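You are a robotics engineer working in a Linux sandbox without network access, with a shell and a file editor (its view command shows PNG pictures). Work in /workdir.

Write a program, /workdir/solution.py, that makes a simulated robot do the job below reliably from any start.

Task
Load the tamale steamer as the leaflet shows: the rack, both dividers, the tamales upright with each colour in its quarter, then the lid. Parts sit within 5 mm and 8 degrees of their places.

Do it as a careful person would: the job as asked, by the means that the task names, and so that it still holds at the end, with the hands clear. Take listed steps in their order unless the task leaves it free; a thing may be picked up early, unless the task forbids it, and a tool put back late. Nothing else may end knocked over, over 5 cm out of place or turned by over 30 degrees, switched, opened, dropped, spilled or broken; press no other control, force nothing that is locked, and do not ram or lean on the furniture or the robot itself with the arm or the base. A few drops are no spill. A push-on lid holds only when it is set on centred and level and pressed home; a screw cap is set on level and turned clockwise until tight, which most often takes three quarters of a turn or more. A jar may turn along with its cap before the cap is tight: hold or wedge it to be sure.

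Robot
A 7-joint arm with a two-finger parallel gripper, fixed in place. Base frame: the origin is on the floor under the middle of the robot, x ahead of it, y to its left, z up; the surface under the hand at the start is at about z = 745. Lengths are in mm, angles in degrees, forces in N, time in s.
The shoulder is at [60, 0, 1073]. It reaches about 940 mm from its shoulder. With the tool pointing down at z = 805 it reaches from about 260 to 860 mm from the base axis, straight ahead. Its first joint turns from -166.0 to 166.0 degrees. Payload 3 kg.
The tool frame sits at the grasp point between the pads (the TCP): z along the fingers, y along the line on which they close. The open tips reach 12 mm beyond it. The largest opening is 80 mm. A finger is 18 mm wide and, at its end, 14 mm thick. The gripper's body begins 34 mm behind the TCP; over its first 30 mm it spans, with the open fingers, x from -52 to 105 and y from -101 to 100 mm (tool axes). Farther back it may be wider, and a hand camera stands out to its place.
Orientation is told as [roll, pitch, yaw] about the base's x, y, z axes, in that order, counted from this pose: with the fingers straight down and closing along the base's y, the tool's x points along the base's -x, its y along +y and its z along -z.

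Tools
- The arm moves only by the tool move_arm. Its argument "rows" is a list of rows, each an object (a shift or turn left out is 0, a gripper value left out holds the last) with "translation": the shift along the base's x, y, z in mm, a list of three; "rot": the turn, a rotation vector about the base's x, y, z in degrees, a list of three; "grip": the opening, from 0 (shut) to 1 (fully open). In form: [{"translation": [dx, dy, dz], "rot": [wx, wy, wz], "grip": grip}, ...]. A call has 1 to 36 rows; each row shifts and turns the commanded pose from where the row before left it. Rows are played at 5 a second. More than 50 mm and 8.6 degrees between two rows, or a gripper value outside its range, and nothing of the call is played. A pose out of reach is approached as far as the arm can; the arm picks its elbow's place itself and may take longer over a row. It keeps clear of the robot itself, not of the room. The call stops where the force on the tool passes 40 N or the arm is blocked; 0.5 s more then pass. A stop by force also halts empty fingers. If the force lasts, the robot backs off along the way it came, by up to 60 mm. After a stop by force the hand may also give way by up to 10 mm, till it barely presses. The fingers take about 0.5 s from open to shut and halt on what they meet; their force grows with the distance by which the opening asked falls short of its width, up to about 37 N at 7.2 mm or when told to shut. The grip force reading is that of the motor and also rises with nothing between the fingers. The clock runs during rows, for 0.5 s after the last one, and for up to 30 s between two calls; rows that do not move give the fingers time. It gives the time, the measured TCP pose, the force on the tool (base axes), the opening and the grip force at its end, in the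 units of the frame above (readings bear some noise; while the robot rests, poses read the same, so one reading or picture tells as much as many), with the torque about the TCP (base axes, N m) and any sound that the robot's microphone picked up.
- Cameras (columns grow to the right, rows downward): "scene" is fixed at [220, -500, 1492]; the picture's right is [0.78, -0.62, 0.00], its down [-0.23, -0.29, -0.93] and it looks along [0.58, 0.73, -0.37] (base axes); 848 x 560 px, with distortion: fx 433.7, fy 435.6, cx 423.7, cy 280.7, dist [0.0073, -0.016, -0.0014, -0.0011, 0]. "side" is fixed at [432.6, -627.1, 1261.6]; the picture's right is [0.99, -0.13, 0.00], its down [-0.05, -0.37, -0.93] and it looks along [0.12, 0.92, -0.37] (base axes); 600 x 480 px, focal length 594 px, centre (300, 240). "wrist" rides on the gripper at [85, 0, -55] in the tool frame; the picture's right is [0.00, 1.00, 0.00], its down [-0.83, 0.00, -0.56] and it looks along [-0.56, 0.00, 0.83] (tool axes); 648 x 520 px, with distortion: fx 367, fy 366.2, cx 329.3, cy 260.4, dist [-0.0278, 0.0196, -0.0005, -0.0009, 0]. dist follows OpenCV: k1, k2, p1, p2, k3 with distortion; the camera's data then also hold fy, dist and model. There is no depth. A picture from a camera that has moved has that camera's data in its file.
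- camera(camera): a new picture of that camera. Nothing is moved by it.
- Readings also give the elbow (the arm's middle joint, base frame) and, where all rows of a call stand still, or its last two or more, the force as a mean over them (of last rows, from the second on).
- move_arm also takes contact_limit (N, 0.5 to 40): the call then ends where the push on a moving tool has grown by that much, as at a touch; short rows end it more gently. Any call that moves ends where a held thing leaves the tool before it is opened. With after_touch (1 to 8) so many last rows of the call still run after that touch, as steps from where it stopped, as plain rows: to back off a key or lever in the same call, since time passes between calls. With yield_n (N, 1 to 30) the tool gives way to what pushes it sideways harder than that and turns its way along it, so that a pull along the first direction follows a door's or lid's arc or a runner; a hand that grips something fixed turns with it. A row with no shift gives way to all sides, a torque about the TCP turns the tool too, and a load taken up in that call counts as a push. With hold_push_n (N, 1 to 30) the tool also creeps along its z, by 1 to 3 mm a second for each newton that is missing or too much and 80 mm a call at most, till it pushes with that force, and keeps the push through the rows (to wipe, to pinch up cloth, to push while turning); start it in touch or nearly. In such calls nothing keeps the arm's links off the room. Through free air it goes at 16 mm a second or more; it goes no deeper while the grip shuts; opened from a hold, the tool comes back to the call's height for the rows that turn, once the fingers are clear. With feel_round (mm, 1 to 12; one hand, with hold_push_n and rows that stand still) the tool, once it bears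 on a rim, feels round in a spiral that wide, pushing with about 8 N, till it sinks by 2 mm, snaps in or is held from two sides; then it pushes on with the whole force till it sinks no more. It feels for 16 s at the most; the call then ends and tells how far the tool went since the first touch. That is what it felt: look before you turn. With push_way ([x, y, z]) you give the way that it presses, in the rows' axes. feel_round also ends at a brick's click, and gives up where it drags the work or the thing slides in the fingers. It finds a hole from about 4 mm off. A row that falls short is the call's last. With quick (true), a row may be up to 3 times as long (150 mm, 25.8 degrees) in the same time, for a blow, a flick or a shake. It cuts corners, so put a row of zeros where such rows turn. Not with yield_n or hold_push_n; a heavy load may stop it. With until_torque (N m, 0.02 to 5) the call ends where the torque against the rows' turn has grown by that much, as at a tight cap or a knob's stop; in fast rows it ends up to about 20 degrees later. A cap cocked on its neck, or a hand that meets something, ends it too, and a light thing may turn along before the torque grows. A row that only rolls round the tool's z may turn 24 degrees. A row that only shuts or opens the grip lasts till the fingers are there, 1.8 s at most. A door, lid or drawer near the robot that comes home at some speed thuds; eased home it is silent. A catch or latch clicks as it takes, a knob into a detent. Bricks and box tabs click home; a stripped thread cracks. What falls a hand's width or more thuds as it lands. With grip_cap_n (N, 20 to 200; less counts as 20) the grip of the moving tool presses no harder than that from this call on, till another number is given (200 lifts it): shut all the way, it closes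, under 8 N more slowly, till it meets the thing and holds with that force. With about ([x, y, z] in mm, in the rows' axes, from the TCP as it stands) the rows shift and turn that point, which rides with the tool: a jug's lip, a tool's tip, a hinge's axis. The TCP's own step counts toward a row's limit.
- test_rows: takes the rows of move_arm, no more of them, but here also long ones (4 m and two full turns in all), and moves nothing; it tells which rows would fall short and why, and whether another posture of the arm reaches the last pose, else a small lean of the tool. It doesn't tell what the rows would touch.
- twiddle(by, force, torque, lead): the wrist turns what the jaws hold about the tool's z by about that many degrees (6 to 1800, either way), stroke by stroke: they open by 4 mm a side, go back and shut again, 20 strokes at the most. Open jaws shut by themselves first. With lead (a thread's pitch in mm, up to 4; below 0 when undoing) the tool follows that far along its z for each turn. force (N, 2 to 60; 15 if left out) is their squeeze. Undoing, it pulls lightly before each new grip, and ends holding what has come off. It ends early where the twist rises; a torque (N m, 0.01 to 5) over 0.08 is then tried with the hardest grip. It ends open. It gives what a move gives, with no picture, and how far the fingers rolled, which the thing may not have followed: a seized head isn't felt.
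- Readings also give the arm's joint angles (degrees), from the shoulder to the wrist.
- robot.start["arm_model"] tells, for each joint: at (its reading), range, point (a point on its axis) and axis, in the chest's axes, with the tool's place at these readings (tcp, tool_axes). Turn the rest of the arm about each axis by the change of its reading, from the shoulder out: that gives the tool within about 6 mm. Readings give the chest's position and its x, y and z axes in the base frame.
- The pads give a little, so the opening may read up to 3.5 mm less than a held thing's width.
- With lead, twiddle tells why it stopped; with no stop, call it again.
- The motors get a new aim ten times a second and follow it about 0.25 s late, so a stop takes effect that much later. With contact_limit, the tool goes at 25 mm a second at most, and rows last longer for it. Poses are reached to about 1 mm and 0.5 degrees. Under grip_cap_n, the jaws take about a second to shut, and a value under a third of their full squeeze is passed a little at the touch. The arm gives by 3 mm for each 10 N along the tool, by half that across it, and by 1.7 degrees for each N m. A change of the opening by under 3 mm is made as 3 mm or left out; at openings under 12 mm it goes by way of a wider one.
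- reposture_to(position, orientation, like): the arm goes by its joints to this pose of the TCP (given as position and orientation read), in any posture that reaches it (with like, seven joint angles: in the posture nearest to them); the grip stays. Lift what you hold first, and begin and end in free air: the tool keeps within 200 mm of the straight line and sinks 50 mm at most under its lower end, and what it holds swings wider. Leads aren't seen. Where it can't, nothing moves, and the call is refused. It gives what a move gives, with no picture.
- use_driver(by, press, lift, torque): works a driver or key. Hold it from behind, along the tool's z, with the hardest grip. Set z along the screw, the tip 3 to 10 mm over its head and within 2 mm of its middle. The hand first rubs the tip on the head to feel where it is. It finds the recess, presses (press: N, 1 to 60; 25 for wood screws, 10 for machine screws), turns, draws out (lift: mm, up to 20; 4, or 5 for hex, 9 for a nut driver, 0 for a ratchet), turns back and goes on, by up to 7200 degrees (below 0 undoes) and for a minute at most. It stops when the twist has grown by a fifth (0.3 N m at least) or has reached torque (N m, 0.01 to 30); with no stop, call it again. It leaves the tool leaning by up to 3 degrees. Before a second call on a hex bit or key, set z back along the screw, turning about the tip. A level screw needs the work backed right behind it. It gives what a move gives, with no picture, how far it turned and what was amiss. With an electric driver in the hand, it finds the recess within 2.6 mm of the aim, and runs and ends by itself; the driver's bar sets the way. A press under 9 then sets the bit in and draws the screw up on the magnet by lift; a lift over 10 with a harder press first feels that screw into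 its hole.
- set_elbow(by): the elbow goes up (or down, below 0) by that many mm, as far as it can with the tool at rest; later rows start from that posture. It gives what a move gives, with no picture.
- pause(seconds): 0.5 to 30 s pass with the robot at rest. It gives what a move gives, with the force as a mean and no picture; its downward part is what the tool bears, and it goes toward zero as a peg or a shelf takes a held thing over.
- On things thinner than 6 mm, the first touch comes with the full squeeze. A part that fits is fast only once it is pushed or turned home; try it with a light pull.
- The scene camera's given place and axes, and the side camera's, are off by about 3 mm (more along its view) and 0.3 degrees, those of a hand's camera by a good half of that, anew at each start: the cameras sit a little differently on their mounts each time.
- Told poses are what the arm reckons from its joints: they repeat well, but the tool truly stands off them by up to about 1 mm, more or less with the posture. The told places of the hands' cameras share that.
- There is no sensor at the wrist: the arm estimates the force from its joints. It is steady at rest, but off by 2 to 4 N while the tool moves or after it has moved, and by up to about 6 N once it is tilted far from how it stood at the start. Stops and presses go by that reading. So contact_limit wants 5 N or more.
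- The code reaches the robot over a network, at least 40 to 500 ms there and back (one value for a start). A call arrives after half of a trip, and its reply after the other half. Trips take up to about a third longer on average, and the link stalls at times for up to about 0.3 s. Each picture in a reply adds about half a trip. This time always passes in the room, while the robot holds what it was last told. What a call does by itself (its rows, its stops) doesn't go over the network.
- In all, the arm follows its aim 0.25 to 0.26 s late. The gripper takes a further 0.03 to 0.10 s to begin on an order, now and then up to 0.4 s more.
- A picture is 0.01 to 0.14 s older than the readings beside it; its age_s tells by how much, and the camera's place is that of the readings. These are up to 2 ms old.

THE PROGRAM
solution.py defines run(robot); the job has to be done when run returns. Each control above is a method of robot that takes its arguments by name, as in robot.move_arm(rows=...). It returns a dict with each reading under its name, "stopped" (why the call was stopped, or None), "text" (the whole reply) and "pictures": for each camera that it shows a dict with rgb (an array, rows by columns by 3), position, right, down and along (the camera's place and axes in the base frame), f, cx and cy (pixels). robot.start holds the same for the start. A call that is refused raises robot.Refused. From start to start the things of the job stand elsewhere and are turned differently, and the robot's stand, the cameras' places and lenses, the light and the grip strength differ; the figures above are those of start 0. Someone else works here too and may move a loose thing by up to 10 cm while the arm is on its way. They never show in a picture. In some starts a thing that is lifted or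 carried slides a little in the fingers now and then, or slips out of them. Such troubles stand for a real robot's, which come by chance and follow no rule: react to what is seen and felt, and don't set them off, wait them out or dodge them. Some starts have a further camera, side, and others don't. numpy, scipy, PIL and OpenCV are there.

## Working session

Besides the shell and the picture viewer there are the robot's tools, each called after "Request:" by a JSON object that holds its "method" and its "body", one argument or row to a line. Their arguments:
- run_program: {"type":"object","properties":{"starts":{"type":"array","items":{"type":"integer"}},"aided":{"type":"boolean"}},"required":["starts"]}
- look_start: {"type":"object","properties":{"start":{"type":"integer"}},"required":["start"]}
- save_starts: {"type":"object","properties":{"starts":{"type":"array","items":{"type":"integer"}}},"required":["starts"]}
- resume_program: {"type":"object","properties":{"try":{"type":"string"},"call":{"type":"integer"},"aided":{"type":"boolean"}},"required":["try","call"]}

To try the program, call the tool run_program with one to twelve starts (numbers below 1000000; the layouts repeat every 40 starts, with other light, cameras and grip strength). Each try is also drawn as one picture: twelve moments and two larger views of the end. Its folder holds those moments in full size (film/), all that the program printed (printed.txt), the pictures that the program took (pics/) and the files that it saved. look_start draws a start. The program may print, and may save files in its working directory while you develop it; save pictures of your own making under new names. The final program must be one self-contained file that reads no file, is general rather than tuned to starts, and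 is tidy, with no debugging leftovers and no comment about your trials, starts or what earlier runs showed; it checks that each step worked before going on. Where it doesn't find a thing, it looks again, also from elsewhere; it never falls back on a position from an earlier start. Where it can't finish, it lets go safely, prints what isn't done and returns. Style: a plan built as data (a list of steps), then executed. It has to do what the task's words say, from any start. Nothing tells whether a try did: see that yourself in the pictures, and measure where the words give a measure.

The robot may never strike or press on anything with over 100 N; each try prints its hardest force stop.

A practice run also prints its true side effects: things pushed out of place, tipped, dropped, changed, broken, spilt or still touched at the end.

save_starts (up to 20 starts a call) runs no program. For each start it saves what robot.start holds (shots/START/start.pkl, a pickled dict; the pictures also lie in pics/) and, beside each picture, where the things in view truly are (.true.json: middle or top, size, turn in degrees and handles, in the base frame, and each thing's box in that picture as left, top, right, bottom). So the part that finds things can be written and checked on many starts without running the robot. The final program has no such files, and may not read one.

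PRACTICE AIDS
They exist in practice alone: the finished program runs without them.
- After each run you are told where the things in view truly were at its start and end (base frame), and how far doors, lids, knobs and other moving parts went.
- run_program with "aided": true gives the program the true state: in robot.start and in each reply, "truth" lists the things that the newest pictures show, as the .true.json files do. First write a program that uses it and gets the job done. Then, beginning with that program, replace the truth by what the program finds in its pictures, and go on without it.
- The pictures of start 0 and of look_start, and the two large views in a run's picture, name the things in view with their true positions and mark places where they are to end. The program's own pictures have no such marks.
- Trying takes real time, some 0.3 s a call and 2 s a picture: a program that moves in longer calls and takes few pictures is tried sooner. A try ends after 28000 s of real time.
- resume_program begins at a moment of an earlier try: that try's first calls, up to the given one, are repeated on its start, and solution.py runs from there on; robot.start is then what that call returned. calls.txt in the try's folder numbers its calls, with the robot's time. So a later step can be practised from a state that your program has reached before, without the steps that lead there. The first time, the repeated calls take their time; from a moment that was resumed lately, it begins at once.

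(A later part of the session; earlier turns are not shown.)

```bash
cd /workdir; sed -n 292,326p dev/src/60_job.py; cat dev/src/50_arm.py dev/src/40_hand.py
```

```text
    def approach(self, part):
        """Hovers over a part till it is seen where it is expected; returns the grip to take."""
        blind = []
        for _ in range(4):
            if not part.pose:
                self.relocate(part)
            grip, expected = self.choose_grip(part, blind), part.pose
            self.travel(self.backed_off(part.outlook(grip.on(expected))))
            view = self.look()
            pose = part.refit(view, expected)
            LOG.part("hover", part, view, pose)  #DEV
            if not pose:
                blind.append(self.arm.pose)
                self.relocate(part)
                continue
            self.note_tamales(view)
            part.pose = pose
            if apart(pose.p, expected.p) < 15 and np.isfinite(self.grip_options(part, [grip])[0][0]):
                return grip
        raise Setback(f"the {part.name} was not found in its place")

    def take(self, part):
        """Picks a part up; returns what the grip is good for."""
        arm, grip = self.arm, self.approach(part)
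        tool = grip.on(part.pose)
        outward = unit(UP - tool.R[2, 1] * tool.R[:, 1])
        arm.grip(grip.opening(part))
        self.line_up(tool.shifted(35 * outward))
        arm.move(tool.shifted(35 * outward), 20)
        arm.lower(tool)
        arm.grip(0)
        if not part.widths[0] < arm.gap < part.widths[1]:
            arm.grip(grip.opening(part))
            raise Setback(f"the fingers missed the {part.name}")
# ---------------------------------------------------------------- moving the arm

TOUCH = 7.0  # N


class Setback(Exception):
    """Something went wrong that a fresh look and another try may cure."""


class Lost(Setback):
    """The held part has left the fingers, about at this pose."""

    def __init__(self, part, pose):
        super().__init__(f"the {part.name} slipped out of the fingers")
        self.part, self.pose = part, pose


def rows_through(poses):
    return [{"translation": (b.p - a.p).tolist(), "rot": turn_of(b.R @ a.R.T).tolist()} for a, b in zip(poses, poses[1:])]


class Arm:
    def __init__(self, robot):
        self.robot = robot
        self.links = Links(np.add(robot.start["chest position"], robot.start["arm_model"]["point"][1]))
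        self.held, self.in_hand, self.held_gap = None, None, 0.0
        self.read(robot.start)
        self.camera = self.pose.inverse @ View(robot.start["pictures"]["wrist"]).told
        self.mount, self.cast = Pose(), (0, 0)

    def read(self, reply):
        self.pose = Pose(reply["position"], Rotation.from_euler("xyz", reply["orientation"], degrees=True).as_matrix() @ DOWN)
        self.aim, self.gap = self.pose, reply["finger_gap"]
        if self.held and self.gap < 0.45 * self.held_gap:
            part, self.held = self.held, None
            raise Lost(part, self.pose @ self.in_hand)

    @property
    def load(self):
        """Points on the held part, in the tool frame."""
        return self.in_hand(self.held.skin) if self.held else np.zeros((0, 3))

    @property
    def narrowing(self):
        """How far the fingers have closed in on the held part since it was last measured."""
        return self.held_gap - self.gap if self.held_gap > self.gap + 0.25 else 0.0

    def play(self, poses, **options):
        """Moves through the poses; returns why it stopped early, or None."""
        rows = rows_through([self.aim] + poses)
        for first in range(0, len(rows), 36):
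            try:
                reply = self.robot.move_arm(rows=rows[first:first + 36], **options)
            except self.robot.Refused as refusal:
                raise Setback(f"the arm refused a move ({refusal})")
            LOG.move(self, reply, poses[-1], options)  #DEV
            self.read(reply)
            if reply["stopped"]:
                return reply["stopped"]
        if poses and np.linalg.norm(poses[-1].p - self.pose.p) < 3:
            self.aim = self.pose.nudged(self.pose.change_to(poses[-1]) / 2)
        return None

    def follow(self, poses):
        """Moves through free air."""
        stopped = self.play(poses)
        if stopped or (poses and not self.pose.resembles(poses[-1], 8, 5)):
            self.links.dead_ends.append(self.pose)
            raise Setback(f"the arm did not get where it should ({stopped or 'out of reach'})")

    def move(self, goal, stride=30.0):
        self.follow(self.links.way(self.pose, goal, stride))

    def creep(self, goal):
        """Goes slowly to the goal and stops at a touch; tells whether it touched."""
        change = self.pose.change_to(goal)
        count = int(np.linalg.norm(change) / 5) + 1
        return bool(self.play([self.pose.nudged(change * (i + 1) / count) for i in range(count)], contact_limit=TOUCH))

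    def lower(self, goal, beyond=0.0, slack=2.0):
        """Lowers the tool to the goal, or till it touches from `slack` above to `beyond` under it."""
        touched = np.inf
        for _ in range(4):
            if not self.creep(goal.shifted(-beyond * UP)) or self.pose.p[2] < goal.p[2] + slack:
                return
            again, touched = abs(self.pose.p[2] - touched) < 4, self.pose.p[2]
            self.move(self.pose.shifted(8 * UP))
            if again:
                break
        raise Setback(f"something is in the way, {touched - goal.p[2]:.0f} mm above the goal")

    def grip(self, opening):
        still = {"translation": [0, 0, 0], "rot": [0, 0, 0], "grip": float(np.clip(opening / FULL_OPENING, 0, 1))}
        reply = self.robot.move_arm(rows=[still] * 2)
        LOG.move(self, reply, self.pose, {"grip": opening})  #DEV
        self.read(reply)

    def reaches(self, poses):
        """Asks the robot whether it can go through these poses."""
        sparse = [self.pose] + poses[::-1][::max(4, len(poses) // 30 + 1)][::-1]
        try:
            return "fall short" not in self.robot.test_rows(rows=rows_through(sparse))["text"]
        except self.robot.Refused:
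            return False

    def view(self, hide_load=False):
        picture = self.robot.camera(camera="wrist")["pictures"]["wrist"]
        hidden = finger_outlines(self.gap) + ([self.load] if hide_load and self.held else [])
        return View(picture, [self.pose(corners) for corners in hidden], self.mount, self.cast)

    def viewpoint(self, target, yaw, pitch, distance):
        """The tool pose from which the hand camera looks down at a target at this pitch."""
        upright = np.degrees(np.arcsin(self.camera.axis[2]))
        axes = about_z(yaw) @ turn([0, pitch - upright, 0]) @ DOWN
        return Pose(target - axes @ (distance * self.camera.axis + self.camera.p), axes)


# ---------------------------------------------------------------- the hand and the room it needs

DOWN = np.diag([-1.0, 1.0, -1.0])  # tool axes with the fingers straight down
FULL_OPENING = 80.0
SHORTEST_REACH, LONGEST_REACH = 200.0, 712.0  # from the shoulder to the wrist's middle
TWIST_RANGE = (-108.0, 198.0)


def box_skin(low, high, step):
    """Points on the faces of a box."""
    points = lattice(*(np.linspace(a, b, int(np.ceil(abs(b - a) / step)) + 1) for a, b in zip(low, high)))
    return points[np.any(np.isclose(points, low) | np.isclose(points, high), axis=1)]


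PALM = np.concatenate([box_skin((-20, -101, -34), (20, 101, -44), 12), box_skin((-29, -101, -70), (29, 101, -100), 30),
                       box_skin((-53, -18, -44), (-30, 18, -81), 18), box_skin((75, -22, -48), (97, 22, -60), 12),
                       box_skin((30, -22, -68), (110, 22, -82), 20)])


def finger_skin(gap):
    """Points on the two fingers: a straight pad, then a shank that flares outward."""
    points = [(x, side * (gap / 2 + y), z) for side in (1, -1) for x in (-9, -3, 3, 9)
              for y, z in ((0, 12), (7, 12), (14.5, 12), (0, 0), (14.5, 3), (14.5, -6), (20, -14), (26, -22), (26, -34))]
    return np.array(points, float)


def finger_outlines(gap):
    """Corner sets whose hulls cover the fingers in the hand camera's picture."""
    pad = lattice((-9.5, 9.5), (gap / 2 - 1, gap / 2 + 15), (-8, 12))
    shank = np.r_[pad[pad[:, 2] < 0], lattice((-11, 11), (gap / 2 + 6, gap / 2 + 27), (-21, -34))]
    return [corners * (1, side, 1) for corners in (pad, shank) for side in (1, -1)]


def tool_pose(place, yaw, lean=(0, 0, 0)):
    return Pose(place, turn(lean) @ about_z(yaw) @ DOWN)


def yaw_and_lean(tool):
    lean = swing(-UP, tool.axis)
    return heading((lean.T @ tool.R @ DOWN)[:, 0]), turn_of(lean)


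@dataclass
class Solid:
    """An obstacle: a box between two corners, or a turned body with a (height, radius) profile."""
    pose: Pose
    low: tuple = None
    high: tuple = None
    profile: tuple = None
    hollow: bool = False  # the room outside the profile is solid, as round the inside of a pot

    def distance(self, points):
        local = (points - self.pose.p) @ self.pose.R
        if self.profile is None:
            beyond = np.maximum(self.low - local, local - self.high)
        else:
            heights, radii = zip(*self.profile)
            across = np.hypot(local[:, 0], local[:, 1]) - np.interp(local[:, 2], heights, radii)
            beyond = np.c_[-across if self.hollow else across,
                           np.maximum(heights[0] - local[:, 2], local[:, 2] - heights[-1])]
        return np.linalg.norm(np.maximum(beyond, 0), axis=1) + np.minimum(beyond.max(1), 0)


def drum(pose, radius, height, hollow=False):
    return Solid(pose, profile=((0, radius), (height, radius)), hollow=hollow)


@dataclass
class Posture:
    wrist: np.ndarray  # the wrist's middle
    inward: np.ndarray  # from the tool's axis to the wrist's middle
    stretch: float  # from the shoulder to the wrist's middle
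    bend: float  # of the hand, down from the forearm's line
    roll: float  # of the forearm, to either side
    twist: float  # of the last joint, from where the hand camera faces the robot


class Links:
    """A rough model of the arm, with the elbow up."""

    def __init__(self, shoulder):
        self.shoulder = np.array(shoulder, float)
        self.dead_ends = []

    def forearm(self, wrist, offset=0.0):
        """The direction from the wrist to the elbow; the forearm's own axis is 12 degrees steeper."""
        home = self.shoulder - wrist
        length = np.linalg.norm(home)
        rise = np.arccos(np.clip((393 ** 2 + length ** 2 - 327 ** 2) / (2 * 393 * length), -1, 1)) + np.radians(offset)
        return np.cos(rise) * home / length + np.sin(rise) * square_to(home / length, UP)

    def posture(self, tool):
        back = tool(-207 * UP)
        inward = straight = square_to(tool.axis, self.shoulder - back)
        for _ in range(2):
            forearm = self.forearm(back + 88 * inward, 12)
            bend = forearm @ straight
            inward = square_to(tool.axis, forearm + max(0.0, 0.3 - bend) * straight)
        wrist = back + 88 * inward
        return Posture(wrist, inward, np.linalg.norm(wrist - self.shoulder), np.degrees(np.arcsin(bend)),
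                       np.degrees(np.arccos(min(inward @ straight, 1))), wrap(heading(inward @ tool.R) - 45) + 45)

    def azimuth(self, tool):
        return heading(tool(-207 * UP) - self.shoulder)

    def strain(self, tool):
        """A cost that grows near the arm's limits and where it has stuck, and is infinite beyond the limits."""
        arm = self.posture(tool)
        margin, inner = min(arm.twist - TWIST_RANGE[0], TWIST_RANGE[1] - arm.twist), apart(arm.wrist, self.shoulder)
        if not SHORTEST_REACH - 5 < arm.stretch < LONGEST_REACH + 0.5 or margin < 0 or inner < 140 or arm.bend < -22:
            return np.inf
        stuck = sum(tool.resembles(pose, 120, 35) for pose in self.dead_ends)
        return (max(0, arm.stretch - 680, 235 - arm.stretch) / 4 + max(0, 35 + arm.roll / 2 - margin) / 8
                + max(0, 230 - inner) / 8 + max(0, 10 - arm.bend) * (1 + arm.roll / 15) / 4 + 25 * stuck)

    def in_reach(self, tool):
        """The pose, shifted to or from the shoulder as far as it takes to be in reach."""
        for _ in range(3):
            arm = self.posture(tool)
            excess = arm.stretch - np.clip(arm.stretch, SHORTEST_REACH, LONGEST_REACH)
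            if not excess:
                break
            tool = tool.shifted(excess * unit((self.shoulder - arm.wrist) * (1, 1, 0)))
        return tool

    def balls(self, tool):
        """Middles and radii of balls that cover the wrist and the forearm."""
        arm = self.posture(tool)
        wrist, sideways, forearm = arm.wrist, np.cross(tool.axis, arm.inward), self.forearm(arm.wrist)
        middles = [tool(-125 * UP), tool(-170 * UP), tool(-230 * UP), wrist]
        middles += [wrist + side * 70 * sideways + along * forearm for side in (1, -1) for along in (0, 70)]
        middles += [wrist + along * forearm for along in (90, 170, 250)]
        return np.array(middles), np.array([50, 50, 55, 58] + [52] * 4 + [62] * 3, float)

    def clearances(self, tool, gap, solids, load=np.zeros((0, 3))):
        """The least distance to each solid from the arm, the hand and the points of its load."""
        middles, radii = self.balls(tool)
        points = np.r_[middles, tool(np.r_[PALM, finger_skin(gap), load])]
        radii = np.pad(radii, (0, len(points) - len(radii)))
        return np.array([(solid.distance(points) - radii).min() for solid in solids])

    def way(self, start, goal, stride, swing_per_row=8.0):
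        """Poses one row apart on a straight line, easing in and out, with the wrist inside its range."""
        (yaw0, lean0), (yaw1, lean1) = yaw_and_lean(start), yaw_and_lean(goal)
        rough = self.posture(goal).twist - self.posture(start).twist + wrap(self.azimuth(goal) - self.azimuth(start))
        change = rough + wrap(yaw1 - yaw0 - rough)
        rows = max(np.linalg.norm(goal.p - start.p) / stride, (abs(change) + np.linalg.norm(lean1 - lean0)) / swing_per_row)
        if rows < 0.001:
            return []
        count = int(np.ceil(1.5 * rows)) + 1
        shares = [t * t * (3 - 2 * t) for t in np.arange(1, count + 1) / count]
        return [self.in_reach(tool_pose(start.p + t * (goal.p - start.p), yaw0 + t * change, lean0 + t * (lean1 - lean0)))
                for t in shares]
```

```bash
cd /workdir; cat dev/src/05_header.py dev/src/10_geometry.py dev/src/30_parts.py
```

```text
"""Loads the tamale steamer as its leaflet shows: rack, dividers, tamales, lid.

The parts are found by matching their shapes to the hand camera's pictures. Each part is looked at
just before it is gripped, measured in the fingers above the pot, lowered by touch and inspected in
its place. A tamale that lies, or stands too far off, is first stood up on a free spot. After a
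setback the hand is emptied and the step starts again with a fresh look. The plan is at the end.
"""
import contextlib
import itertools
from dataclasses import dataclass

import cv2
import numpy as np
from scipy.optimize import least_squares
from scipy.spatial import cKDTree
from scipy.spatial.transform import Rotation

# ---------------------------------------------------------------- geometry
# Lengths are in mm, angles in degrees. A part's own frame lies in the middle of its foot, z up.

UP = np.array([0.0, 0.0, 1.0])


def unit(vector):
    return vector / (np.linalg.norm(vector, axis=-1, keepdims=True) + 1e-12)


def square_to(axis, vector):
    """The direction of a vector's part across an axis."""
    return unit(vector - (vector @ axis) * axis)


def turn(vector):
    """Rotation matrix of a rotation vector."""
    return Rotation.from_rotvec(vector, degrees=True).as_matrix()


def turn_of(matrix):
    """Rotation vector of a rotation matrix."""
    return Rotation.from_matrix(matrix).as_rotvec(degrees=True)


def about_z(angle):
    return turn([0.0, 0.0, angle])


def direction(angle):
    return about_z(angle)[:, 0]


def heading(vector):
    return np.degrees(np.arctan2(vector[1], vector[0]))


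def wrap(angle, period=360.0):
    return (angle + period / 2) % period - period / 2


def apart(a, b):
    """Level distance between points."""
    return np.linalg.norm((np.asarray(a) - b)[..., :2], axis=-1)


def swing(a, b):
    """The shortest rotation that takes the direction a to b."""
    axis = np.cross(a, b)
    return turn(unit(axis) * np.degrees(np.arctan2(np.linalg.norm(axis), a @ b)))


class Pose:
    """A place p and axes R; `a @ b` chains two poses and `a(points)` maps points."""

    def __init__(self, p=(0, 0, 0), R=np.eye(3)):
        self.p, self.R = np.array(p, float), np.array(R, float)

    def __matmul__(self, other):
        return Pose(self(other.p), self.R @ other.R)

    def __call__(self, points):
        return np.asarray(points, float) @ self.R.T + self.p

    @property
    def inverse(self):
        return Pose(-self.p @ self.R, self.R.T)

    @property
    def axis(self):
        return self.R[:, 2]

    @property
    def yaw(self):
        return heading(swing(self.axis, UP) @ self.R[:, 0])

    @property
    def tilt(self):
        return np.degrees(np.arccos(np.clip(self.axis[2], -1, 1)))

    def shifted(self, shift):
        return Pose(self.p + shift, self.R)

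    def nudged(self, change):
        """Shifted by the first three numbers and turned by the last three, in the outer axes."""
        return Pose(self.p + change[:3], turn(change[3:]) @ self.R)

    def change_to(self, other):
        return np.r_[other.p - self.p, turn_of(other.R @ self.R.T)]

    def resembles(self, other, distance, angle):
        change = self.change_to(other)
        return np.linalg.norm(change[:3]) < distance and np.linalg.norm(change[3:]) < angle


# ---------------------------------------------------------------- the parts

BOARD_HALF, BOARD_THICK = (430.0, 150.0), 9.0
TABLE_TOP = 745.0
BOARD_TOP = TABLE_TOP + BOARD_THICK
POT_INSIDE, POT_OUTSIDE, POT_HEIGHT, POT_FLOOR = 89.0, 93.2, 135.0, 4.0
RACK_RADIUS, RACK_DECK, RACK_HEIGHT, POST_WIDTH = 84.5, 24.5, 72.0, 22.0
DIVIDER_HALF, DIVIDER_HEIGHT = 83.0, 90.0
TAMALE_HEIGHT, TAMALE_RADIUS = 100.0, 19.0
COLOURS = ("green", "red", "pink", "yellow")
TAMALE_PROFILE = ((0, 16.4), (8, 18.1), (22, 19.0), (62, 19.0), (78, 17.8), (98, 14.4))
LID_RADIUS, LID_HEIGHT, KNOB_RADIUS = 94.9, 47.0, 16.0
LEAFLET_HALF, LEAFLET_DEPTH, LEAFLET_HEIGHT = 210.0, 153.0, 265.0
DECK = POT_FLOOR + RACK_DECK
HOLES = np.concatenate([circle(radius, RACK_DECK, count, 45 + 180 / count)
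                        for radius, count in ((28.55, 12), (43.7, 20), (58.87, 28), (73.95, 36))])


def lattice(xs, ys, zs):
    return np.array(list(itertools.product(xs, ys, zs)), float)


def board_shape(eye):
    a, b = BOARD_HALF
    inside = lattice(np.linspace(15 - a, a - 15, 24), np.linspace(15 - b, b - 15, 8), [0])
    around = polyline([(-a - 20, -b - 20, 0), (a + 20, -b - 20, 0), (a + 20, b + 20, 0),
                       (-a - 20, b + 20, 0), (-a - 20, -b - 20, 0)], 35).points
    return [Patch("blue", inside), Patch("blue", around, -1)]


def board_outline(eye):
    a, b = BOARD_HALF
    return board_shape(eye) + [polyline([(-a, -b, 0), (a, -b, 0), (a, b, 0), (-a, b, 0), (-a, -b, 0)], 15)]


def rim_shape(eye):
    return [arc(POT_OUTSIDE, POT_HEIGHT + 0.5, 72), arc(POT_INSIDE, POT_HEIGHT, 72)]


def pot_shape(eye):
    """The handles lie on the pot's y axis."""
    features = rim_shape(eye)
    for side, tube in itertools.product((1, -1), (3.8, -3.8)):
        features += [polyline([(x, side * (121 + tube), 112) for x in (-18, 18)], 5)]
        features += [polyline([(s * (29.5 + tube), side * 98, 112), (s * (27 + tube), side * 112, 112)], 3)
                     for s in (1, -1)]
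    return features


def rack_shape(eye):
    return [arc(RACK_RADIUS, RACK_DECK, 72), Patch("grey", circle(78, RACK_DECK, 24)),
            Patch("grey", circle(45, RACK_DECK, 12)), Patch("grey", circle(95, RACK_DECK, 24), -0.5)]


def divider_shape(eye):
    """The plate lies in its x-z plane."""
    a, top = DIVIDER_HALF, DIVIDER_HEIGHT
    return [polyline([(s * 10, y, top), (s * a, y, top)], 6) for s in (1, -1) for y in (1, -1)] + [
        polyline([(s * a, 0, 5), (s * a, 0, top)], 5) for s in (1, -1)] + [
        polyline([(s * near, np.sign(eye[1]), 0), (s * far, np.sign(eye[1]), 0)], 5)
        for s in (1, -1) for near, far in ((14, 40), (64, a)) if abs(eye[1]) > 15]


def lid_shape(eye):
    return [arc(LID_RADIUS, 7, 60), arc(83.8, 7.5, 60), arc(KNOB_RADIUS, LID_HEIGHT - 4, 20),
            Patch("dark", circle(9, LID_HEIGHT, 10))]


def leaflet_shape(eye):
    """The page leans back from its lower edge, which is the x axis."""
    a, back = LEAFLET_HALF, np.array([0, LEAFLET_DEPTH, LEAFLET_HEIGHT])
    left, right = np.array([-a, 0, 0]), np.array([a, 0, 0])
    page = np.array([x * right + t * back for x in np.linspace(-0.95, 0.95, 10) for t in (0.04, 0.3, 0.6, 0.9)])
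    return [polyline([left + back, left, right, right + back, left + back], 12), Patch("grey", page),
            Patch("grey", lattice(np.linspace(-a, a, 20), [-14], [0]), -1)]


def tamale_shape(colour):
    def shape(eye):
        facing, aside = heading(eye), np.hypot(*eye[:2])
        husk = np.concatenate([circle(np.interp(height, *zip(*TAMALE_PROFILE)), height, 4, facing, 90)
                               for height in (88, 76, 34, 14)])
        if aside < 0.2 * eye[2]:
            features = [arc(19, 62, 24), Patch("husk", husk[:8], 0.5)]
        else:
            features = flanks(TAMALE_PROFILE, eye, 6) + [arc(16.4, 0, 8, facing, 140)]
            features += [arc(18.5, height, 10, facing, 130) for height in (45.6, 54)]
            features += [Patch(colour, circle(18.5, 49.8, 10, facing, 120)), Patch("husk", husk, 0.5), Patch(colour, husk, -1)]
        if eye[2] > TAMALE_HEIGHT + 0.15 * aside:
            return features + cap_shape(colour)(eye)
        return features + [arc(14.4, 98, 8, facing, 140)]
    return shape


def cap_shape(colour):
    def shape(eye):
        facing = heading(eye)
        return [arc(12, TAMALE_HEIGHT - 2.5, 12, facing, 180), arc(12, TAMALE_HEIGHT, 12, facing + 180, 180),
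                Patch(colour, circle(9, TAMALE_HEIGHT, 12)), Patch(colour, circle(16, TAMALE_HEIGHT - 2, 12), -1)]
    return shape
```

```bash
cd /workdir; cat dev/src/20_vision.py dev/src/35_find.py
```

```text
# ---------------------------------------------------------------- pictures

# Regions in the plane of log(red / green) and log(blue / green).
HUES = {
    "green": ((-0.02, -0.58), (-0.02, -2.5), (-2.5, -2.5), (-2.5, -0.2), (-0.3, -0.2)),
    "red": ((0.46, -0.02), (0.56, 0.11), (0.72, 0.14), (2.5, 0.3), (2.5, -1.2), (0.66, -0.7), (0.45, -0.35)),
    "pink": ((0.28, 0.06), (0.47, 0.02), (0.56, 0.12), (0.72, 0.15), (2.5, 0.4), (2.5, 1.5), (0.22, 1.5)),
    "yellow": ((0.02, -0.58), (0.27, -0.68), (0.58, -0.95), (1.0, -2.9), (0.02, -2.9)),
    "husk": ((-0.16, -0.17), (0.03, -0.07), (0.46, -0.52), (0.36, -0.7), (0.0, -0.53)),
    "blue": ((-0.55, 0.1), (-0.12, 0.1), (-0.12, 0.5), (-0.55, 0.5)),
    "grey": ((-0.12, -0.14), (0.14, -0.14), (0.14, 0.16), (-0.12, 0.16)),
}
BOARD_HUE = (-0.23, 0.23)


def blurred(image, sigma):
    return cv2.GaussianBlur(image, (0, 0), sigma) if sigma else image


class View:
    """A picture, its camera, and the feature maps that shapes are matched against."""

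    def __init__(self, picture, hidden=(), mount=Pose(), cast=(0, 0)):
        self.rgb = np.asarray(picture["rgb"], np.float32)
        left, _, right = np.linalg.svd(np.array([picture[k] for k in ("right", "down", "along")], float).T)
        self.told = Pose(picture["position"], left @ right)
        self.camera = self.told @ mount
        self.focal = np.array([picture["f"], picture.get("fy", picture["f"])], float)
        self.centre = np.array([picture["cx"], picture["cy"]], float)
        self.lens = np.array(picture.get("dist", np.zeros(5)), float)
        self.cast, self.maps = cast, {}
        self.open = np.ones(self.rgb.shape[:2], np.float32)
        for corners in hidden:
            cv2.fillConvexPoly(self.open, cv2.convexHull(self.project(corners).astype(np.int32)), 0)
        self.open = cv2.erode(self.open, np.ones((7, 7)), borderValue=0)

    def project(self, points, camera=None):
        camera = camera or self.camera
        local = (points - camera.p) @ camera.R
        depth = np.maximum(local[..., 2], 1.0)
        x, y = (np.clip(local[..., i] / depth, -2, 2) for i in (0, 1))
        k1, k2, p1, p2, _ = self.lens
        r2 = np.minimum(x * x + y * y, 1.6)
        gain = 1 + r2 * (k1 + r2 * k2) + 2 * (p1 * y + p2 * x)
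        return np.stack([x * gain + p2 * r2, y * gain + p1 * r2], -1) * self.focal + self.centre

    def on_level(self, pixels, height):
        """Where the rays through the pixels meet a level plane."""
        flat = ((np.reshape(pixels, (-1, 1, 2)) - self.centre) / self.focal).astype(float)
        flat = cv2.undistortPoints(flat, np.eye(3), self.lens)[:, 0]
        rays = np.c_[flat, np.ones(len(flat))] @ self.camera.R.T
        return self.camera.p + rays * (height - self.camera.p[2]) / np.minimum(rays[:, 2:], -1e-3)

    def map(self, name, blur=0):
        """A feature map; its last channel tells where the picture is free of the fingers."""
        if (name, blur) not in self.maps:
            if blur:
                layers = blurred(self.map(name)[..., :-1], blur) * (np.hypot(1, blur) if name == "edges" else 1)
            else:
                layers = self._hue(name) if name in HUES else getattr(self, "_" + name)()
            self.maps[name, blur] = (np.dstack([layers, self.open]) * self.open[..., None]).astype(np.float32)
        return self.maps[name, blur]

    def sample(self, name, blur, pixels):
        pixels = pixels.astype(np.float32)
        return cv2.remap(self.map(name, blur), pixels[..., 0], pixels[..., 1], cv2.INTER_LINEAR)

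    def _edges(self):
        """Crests of the colour gradient, each as a vector at twice the gradient's angle."""
        image = blurred(np.log(self.rgb + 20), 0.7)
        gx, gy = (cv2.Sobel(image, cv2.CV_32F, dx, 1 - dx, scale=1 / 8) for dx in (1, 0))
        doubled = np.dstack([(gx * gx - gy * gy).sum(2), (2 * gx * gy).sum(2)])
        strength = np.linalg.norm(doubled, axis=2) ** 0.5
        around = blurred(strength, 2.2)
        crest = 2.0 * np.maximum(strength - around, 0) / (around + 0.03)
        return unit(doubled) * np.minimum(crest, 1.5)[..., None]

    def _light(self):
        return np.log(blurred(self.rgb, 0.6) + 20).mean(2)

    def _dark(self):
        grey = blurred(self.rgb.mean(2), 0.7)
        return np.clip(3.0 - 4.0 * grey / np.median(grey), 0, 1)

    def _hue(self, name):
        region = np.zeros((600, 600), np.float32)
        cv2.fillPoly(region, [np.round(300 + 100 * np.array(HUES[name])).astype(np.int32)], 1)
        return cv2.remap(blurred(region, 2.5), (300 + 100 * self.hues()).astype(np.float32), None, cv2.INTER_LINEAR)

    def hues(self):
        levels = np.log(blurred(self.rgb, 0.6) + 4)
        return levels[..., ::2] - levels[..., 1:2] - self.cast

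    def blobs(self, name, smallest, largest):
        """The middles of the patches of a hue."""
        _, _, stats, middles = cv2.connectedComponentsWithStats((self.map(name)[..., 0] > 0.5).astype(np.uint8))
        return middles[(stats[:, 4] >= smallest) & (stats[:, 4] <= largest)]


# ---------------------------------------------------------------- matching shapes to pictures
# A shape is a function of the eye's place in the part's frame. It lists what should be seen from
# there: Lines (edge points with their directions) and Patches (points on a feature map).

@dataclass
class Lines:
    points: np.ndarray
    along: np.ndarray
    weight: float = 1.0


@dataclass
class Patch:
    name: str
    points: np.ndarray
    weight: float = 1.0


def circle(radius, height, count, middle=0.0, span=360.0):
    angles = np.radians(middle + span * ((np.arange(count) + 0.5) / count - 0.5))
    return np.c_[radius * np.cos(angles), radius * np.sin(angles), np.full(count, float(height))]


def arc(*arguments, **keywords):
    points = circle(*arguments, **keywords)
    return Lines(points, unit(np.cross(UP, points)))


def polyline(corners, step):
    corners = np.array(corners, float)
    points, along = [], []
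    for a, b in zip(corners, corners[1:]):
        count = max(1, round(np.linalg.norm(b - a) / step))
        points += [a + (b - a) * (i + 0.5) / count for i in range(count)]
        along += [unit(b - a)] * count
    return Lines(np.array(points), np.array(along))


def flanks(profile, eye, step):
    """The two outlines of a turned body, given as (height, radius) pairs."""
    lines = []
    for side in (1, -1):
        corners = []
        for height, radius in profile:
            away = np.degrees(np.arccos(min(0.95, radius / (np.hypot(*eye[:2]) + 1e-6))))
            corners.append(radius * direction(heading(eye) + side * away) + height * UP)
        lines.append(polyline(corners, step))
    return lines


def responses(view, features, places, axes, blur):
    """For each feature and pose: how well each of its points agrees (0 to 1), and if it is in sight."""
    lines = [f for f in features if isinstance(f, Lines)]
    if lines:
        lines = [Lines(np.concatenate([f.points for f in lines]), np.concatenate([f.along for f in lines]))]
    for feature in lines + [f for f in features if isinstance(f, Patch)]:
        points = feature.points @ axes.transpose(0, 2, 1) + places[:, None]
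        pixels = view.project(points)
        if isinstance(feature, Lines):
            dx, dy = np.moveaxis(unit(view.project(points + feature.along @ axes.transpose(0, 2, 1)) - pixels), 2, 0)
            value = view.sample("edges", blur, pixels)
            yield feature, np.maximum(value[..., 0] * (dy * dy - dx * dx) - value[..., 1] * 2 * dx * dy, 0), value[..., 2]
        else:
            value = view.sample(feature.name, blur, pixels)
            yield feature, value[..., 0], value[..., 1]


def evidence(shape, views, guess, places, axes, blur):
    """How strongly the pictures speak for each of many poses near a guess."""
    total = np.zeros(len(places))
    for view in views:
        for feature, agrees, seen in responses(view, shape(guess.inverse(view.camera.p)), places, axes, blur):
            total += feature.weight * (agrees - 0.2 * seen * (feature.weight > 0)).sum(1)
    return total


def agreement(shape, views, pose, kind=None, share=0.4):
    """The mean agreement of a shape's lines (or patches of one kind), less if under `share` is in sight."""
    found = expected = count = 0.0
    for view in views:
        features = [f for f in shape(pose.inverse(view.camera.p)) if getattr(f, "name", None) == kind and f.weight > 0]
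        for _, agrees, seen in responses(view, features, pose.p[None], pose.R[None], 0.7):
            found, expected, count = found + agrees.sum(), expected + seen.sum(), count + seen.size
    return found / max(expected, share * count / len(views), 1.0)


def fit(shape, views, guess, spread, blurs=(4, 2, 0.7), frame=np.eye(3)):
    """Refines a pose, coarse to fine. spread: how far it may be off, as shifts and turns in `frame`."""
    random = np.random.default_rng(0)
    spread = np.array(spread, float)
    best, scatter = np.zeros(6), np.eye(6)

    def changes(trials):
        return (trials[:, :3] * spread[:3]) @ frame.T, (trials[:, 3:] * spread[3:]) @ frame.T

    for blur in blurs:
        current = guess.nudged(np.concatenate(changes(best[None]), 1)[0])
        for _ in range(6):
            trials = best + random.standard_normal((160, 6)) @ np.linalg.cholesky(scatter).T
            trials[0] = best
            shifts, turns = changes(trials)
            score = evidence(shape, views, current, guess.p + shifts, turn(turns) @ guess.R, blur)
            elite = trials[np.argsort(0.25 * (trials ** 2) @ (spread > 0) - score)[:16]]
            scatter = 0.25 * scatter + 0.75 * (elite - best).T @ (elite - best) / len(elite) + 1e-6 * np.eye(6)
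            best = elite[:8].mean(0)
        scatter = scatter * 4 + 0.003 * np.eye(6)
    return guess.nudged(np.concatenate(changes(best[None]), 1)[0])


def search(shape, views, guess, reach, step, yaws=(0,), blur=4, keep=1, spacing=30):
    """The best level poses on a grid round a guess; reach is along the guess's own x and y."""
    x, y = np.meshgrid(*(np.arange(-r, r + 1e-6, step) for r in reach))
    places = guess(np.c_[x.ravel(), y.ravel(), np.zeros(x.size)])
    scores = np.zeros((len(yaws), len(places)))
    for row, yaw in zip(scores, yaws):
        turned = Pose(guess.p, about_z(yaw) @ guess.R)
        for start in range(0, len(places), 4000):
            row[start:start + 4000] = evidence(shape, views, turned, places[start:start + 4000], turned.R[None], blur)
    found = []
    for _ in range(keep):
        i, j = np.unravel_index(scores.argmax(), scores.shape)
        found.append(Pose(places[j], about_z(yaws[i]) @ guess.R))
        scores[:, apart(places, places[j]) < spacing] = -np.inf
    return found


# ---------------------------------------------------------------- finding the parts

def dark_spots(view, near, radius):
    """Pixels of the small round dark spots that could have this radius at that place."""
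    sigma = max(1.0, 0.7 * radius * view.focal[0] / np.linalg.norm(near - view.camera.p))
    grey = blurred(np.log(view.rgb.mean(2) + 20), sigma)
    xx, yy, xy = (cv2.Sobel(grey, cv2.CV_32F, a, b, scale=sigma ** 2 / 4) for a, b in ((2, 0), (0, 2), (1, 1)))
    depth = blurred((xx + yy) / 2 - np.hypot((xx - yy) / 2, xy), 0.4 * sigma)
    y, x = np.nonzero((depth == cv2.dilate(depth, np.ones((5, 5)))) & (depth > 0.012) & (view.open > 0))

    def offset(before, after):
        return 0.5 * (before - after) / (before + after - 2 * depth[y, x] - 1e-9)

    return np.c_[x + offset(depth[y, x - 1], depth[y, x + 1]), y + offset(depth[y - 1, x], depth[y + 1, x])]


def hole_pairs(view, rack, spots, tolerance):
    """The rack's holes that have a spot within `tolerance` mm, and these spots."""
    scale = view.focal[0] / np.linalg.norm(rack(HOLES) - view.camera.p, axis=1)
    distance, index = cKDTree(np.r_[spots, [[-1e4, -1e4]]]).query(view.project(rack(HOLES)))
    near = distance < tolerance * scale
    return HOLES[near], spots[index[near]]


def fit_rack(view, guess, reach=6.0):
    """The rack's pose from its holes, or None."""
    spots = dark_spots(view, guess(RACK_DECK * UP), 2.3)
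    if len(spots) < 25:
        return None
    steps = np.arange(-reach, reach + 0.1, 2.0)
    shifts, tree, starts = lattice(steps, steps, [0]), cKDTree(spots), []
    pixel = view.focal[0] / np.linalg.norm(guess.p - view.camera.p)
    for yaw in np.arange(-45, 45, 1.5):
        turned = guess @ Pose(R=about_z(yaw))
        distance = tree.query(view.project(turned(HOLES) + shifts[:, None]))[0]
        score = np.exp(-(distance / (2.5 * pixel)) ** 2).sum(1)
        starts.append((score.max(), turned.shifted(shifts[score.argmax()])))
    best, most = None, 35
    for _, rack in sorted(starts, key=lambda start: -start[0])[:6]:
        for tolerance in (4, 3, 2, 1.2):
            holes, pixels = hole_pairs(view, rack, spots, tolerance)
            if len(holes) > 10:
                rack = rack.nudged(least_squares(
                    lambda x: (view.project(rack.nudged(x)(holes)) - pixels).ravel(),
                    np.zeros(6), loss="soft_l1", f_scale=0.5, max_nfev=12).x)
        count = len(hole_pairs(view, rack, spots, 0.8)[0])
        if count > most:
            best, most = rack, count
    return best


def calibrate(views, racks):
    """How the hand camera sits on its mount, from views of the resting rack and its pose in each.

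    Returns the camera's correction, and the largest disagreement left between the views in mm."""
    corners = circle(60, RACK_DECK, 4)
    seen = [view.camera.inverse @ rack for view, rack in zip(views, racks)]

    def misfits(x):
        mount, common = Pose().nudged(x[:6]), racks[0].nudged(x[6:])(corners)
        return np.array([(view.told @ mount @ rack)(corners) - common for view, rack in zip(views, seen)])

    x = least_squares(lambda x: np.r_[misfits(x).ravel() / 0.6, x[:3] / 1.8, x[3:6] / 0.18], np.zeros(12)).x
    return Pose().nudged(x[:6]), np.abs(misfits(x)).max()


def find_board(views):
    """The board's pose, with its y axis pointing away from the robot, or None."""
    board = search(board_shape, views, Pose((400, 0, BOARD_TOP)), (400, 640), 40, np.arange(0, 180, 10))[0]
    board = fit(board_shape, views, board, (30, 30, 0, 0, 0, 6), blurs=(4, 2))
    board = fit(board_outline, views, board, (8, 8, 0, 0, 0, 2))
    if agreement(board_shape, views, board, "blue") < 0.25:
        return None
    return board if board.R[:, 1] @ board.p > 0 else board @ Pose(R=about_z(180))


def colour_cast(view):
    """How far the hues of a picture are off, judged by the board."""
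    board = (view.map("blue")[..., 0] > 0.5) & (view.rgb.max(2) < 245)
    return np.clip(np.median(view.hues()[board], axis=0) - BOARD_HUE, -0.1, 0.1) if board.sum() > 2000 else (0, 0)


def ground(board, point):
    """Height of the board or of the table under a point."""
    return BOARD_TOP if np.all(np.abs(board.inverse(point)[:2]) < BOARD_HALF) else TABLE_TOP


def grounded(view, board, pose, anchor, lift=0.0):
    """The pose slid along the line of sight to an anchor point, onto the board, the table, or each near their border."""
    ray = anchor - view.camera.p
    levels = {ground(board, anchor + shift) for shift in circle(14, 0, 8)}
    return [pose.shifted(ray * (level + lift - pose.p[2]) / ray[2]) for level in levels]


def best_fit(shape, views, guesses, spread, least, **keywords):
    """The best of the refined guesses, or None if even that agrees too little with the pictures."""
    poses = [fit(shape, views, guess, spread, **keywords) for guess in guesses]
    best = max(poses, key=lambda pose: evidence(shape, views, pose, pose.p[None], pose.R[None], 0.7)[0])
    return best if max(agreement(shape, [view], best) for view in views) > least else None


def find_pot(views, near, reach):
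    """The pot's pose, turned as nearly like `near` as its two handles allow, or None."""
    guesses = [fit(rim_shape, views, guess, (4, 4, 0, 0, 0, 0), blurs=(2,))
               for guess in search(rim_shape, views, near, reach, 6, keep=2)]
    guesses = [search(pot_shape, views, guess, (0, 0), 1, np.arange(-90, 90, 1.5), blur=2)[0] for guess in guesses]
    return best_fit(pot_shape, views, guesses, (2.5, 2.5, 0, 0, 0, 1.5), 0.4, blurs=(2, 0.7))


def centred_on_rim(view, pot):
    """The pot's pose, shifted till its rim looks the same all the way round."""
    rings = pot([circle(radius, POT_HEIGHT, 120) for radius in np.arange(86, 96.1, 0.5)])

    def crispness(shift):
        light, seen = np.moveaxis(view.sample("light", 0, view.project(rings + shift)), 2, 0)
        return ((np.diff(light, axis=0) @ (seen.min(0) > 0.99)) ** 2).sum()

    shift = np.zeros(3)
    for step in (1, 0.5, 0.25, 0.12):
        shift = max(shift + step * lattice((0, 1, -1), (0, 1, -1), [0]), key=crispness)
    return pot.shifted(shift)


def squared_up(view, pot):
    """The pot's pose, turned till each handle is its own mirror image in a picture from above."""
    half = lattice(np.arange(16, 38), np.r_[-126:-100, 101:127], [112])

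    def lopsided(pose):
        left, right = (view.sample("edges", 1, view.project(pose(half * (side, 1, 1)))[None])[0] for side in (1, -1))
        seen = left[:, 2] * right[:, 2]
        return seen @ np.abs(np.hypot(*left.T[:2]) - np.hypot(*right.T[:2])) / (seen.sum() + 1e-6)

    return min((pot @ Pose(R=about_z(angle)) for angle in sorted(np.arange(-3, 3, 0.1), key=abs)), key=lopsided)


def find_rack(views, near, reach):
    """The rack's pose, or None."""
    for guess in search(rack_shape, views, near.shifted(-3 * UP), reach, 8, keep=4, spacing=60):
        view = max(views, key=lambda view: agreement(rack_shape, [view], guess, "grey") - 1e-3 * apart(view.camera.p, guess.p))
        rack = fit_rack(view, fit(rack_shape, [view], guess, (5, 5, 3, 0, 0, 0)))
        if rack:
            return rack
    return None


def find_lid(views, near, reach):
    guesses = search(lid_shape, views, near, reach, 8, keep=3, spacing=60)
    lid = best_fit(lid_shape, views, guesses, (4, 4, 3, 1.5, 1.5, 0), 0.55)
    return lid if lid and max(agreement(lid_shape, [view], lid, "dark") for view in views) > 0.5 else None


def find_leaflet(views, board):
    near = board @ Pose((0, 230, -BOARD_THICK))
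    guess = search(leaflet_shape, views, near, (240, 100), 16, np.arange(-24, 25, 6))
    return best_fit(leaflet_shape, views, guess, (12, 12, 0, 0, 0, 4), 0.3)


def find_divider(views, near, reach, yaws=(-3, 0, 3), leans=(0,)):
    """The pose of a divider that stands on its lower edge, or None."""
    guesses = [guess for lean in leans for guess in search(
        divider_shape, views, near @ Pose(R=turn([lean, 0, 0])), reach, 3, yaws, blur=2, keep=2, spacing=6)]
    guesses.sort(key=lambda guess: -evidence(divider_shape, views, guess, guess.p[None], guess.R[None], 2)[0])
    spread = (2, 2, 0, 2 * any(leans), 0, 1.2)
    return best_fit(divider_shape, views, guesses[:4], spread, 0.35, blurs=(2, 0.7), frame=near.R)


def lying(middle, yaw):
    """A tamale on its side, its cap towards yaw."""
    return Pose(middle - TAMALE_HEIGHT / 2 * direction(yaw), swing(UP, direction(yaw)))


def middle_of(tamale):
    return tamale(TAMALE_HEIGHT / 2 * UP)


def tamale_quality(view, colour, pose):
    """About 1 where a tamale shows well at this pose, and under 0.4 where none is."""
    shape = tamale_shape(colour)
    return min(1.5 * agreement(shape, [view], pose), *(agreement(shape, [view], pose, k) for k in (colour, "husk")))


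def find_caps(view, colour, pot):
    """The poses of the tamales of one colour that stand in the pot."""
    shape, found = cap_shape(colour), []
    for blob in view.blobs(colour, 60, 15000):
        guess = Pose(view.on_level(blob, pot.p[2] + DECK + TAMALE_HEIGHT)[0] - TAMALE_HEIGHT * UP)
        if apart(guess.p, pot.p) < POT_INSIDE - 8 and agreement(shape, [view], guess, colour) > 0.5:
            pose = best_fit(shape, [view], [guess], (2, 2, 0, 0, 0, 0), 0.35, blurs=(2, 0.7))
            if pose and agreement(shape, [view], pose, colour) > 0.7:
                found.append(pose)
    return found


def find_tamales(view, colour, board, pot):
    """The poses of the tamales of one colour that stand or lie on the board or the table."""
    shape, standing, fallen, blobs = tamale_shape(colour), [], [], []
    for blob in view.blobs(colour, 14, 15000):
        local = board.inverse(view.on_level(blob, board.p[2] + 50)[0])
        in_pot = apart(view.on_level(blob, pot.p[2] + POT_HEIGHT)[0], pot.p) < POT_INSIDE
        if abs(local[0]) < 560 and -330 < local[1] < 420 and not in_pot:
            blobs.append(blob)
    for blob in blobs:
        height = ground(board, view.on_level(blob, board.p[2] + TAMALE_HEIGHT)[0])
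        guess = Pose(view.on_level(blob, height + TAMALE_HEIGHT - 1)[0] - (TAMALE_HEIGHT - 1) * UP)
        if agreement(cap_shape(colour), [view], guess, colour) > 0.6 and tamale_quality(view, colour, guess) > 0.2:
            pose = fit(shape, [view], guess, (2, 2, 0, 0, 0, 0), blurs=(2, 0.7))
            if tamale_quality(view, colour, pose) > 0.4 and agreement(cap_shape(colour), [view], pose) > 0.3:
                standing.append(pose)
    for blob in blobs:
        middle = view.on_level(blob, ground(board, view.on_level(blob, board.p[2] + 25)[0]) + TAMALE_RADIUS)[0]
        scale = view.focal[0] / np.linalg.norm(middle - view.camera.p)
        if any(apart(view.project(pose(np.arange(0, 101, 10)[:, None] * UP)), blob).min() < 24 * scale for pose in standing):
            continue
        guesses = []
        for yaw in range(0, 360, 15):
            facing = unit(np.cross(direction(yaw), np.cross(view.camera.p - middle, direction(yaw))))
            guesses.append(lying(view.on_level(blob, middle[2] + 14 * facing[2])[0] - 14 * facing, yaw))
        guess = max(guesses, key=lambda g: evidence(shape, [view], g, g.p[None], g.R[None], 2)[0])
        if tamale_quality(view, colour, guess) > 0.25:
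            ends = [guess, lying(middle_of(guess), heading(-guess.axis))]
            pose = best_fit(shape, [view], ends, (4, 4, 0, 0, 0, 4), 0.3, blurs=(2, 0.7))
            if pose and tamale_quality(view, colour, pose) > 0.65:
                fallen.append(pose)
    for pose in sorted(fallen, key=lambda pose: -tamale_quality(view, colour, pose)):
        if all(np.linalg.norm(middle_of(pose) - middle_of(other)) > 30 for other in standing):
            standing.append(pose)
    return standing
```

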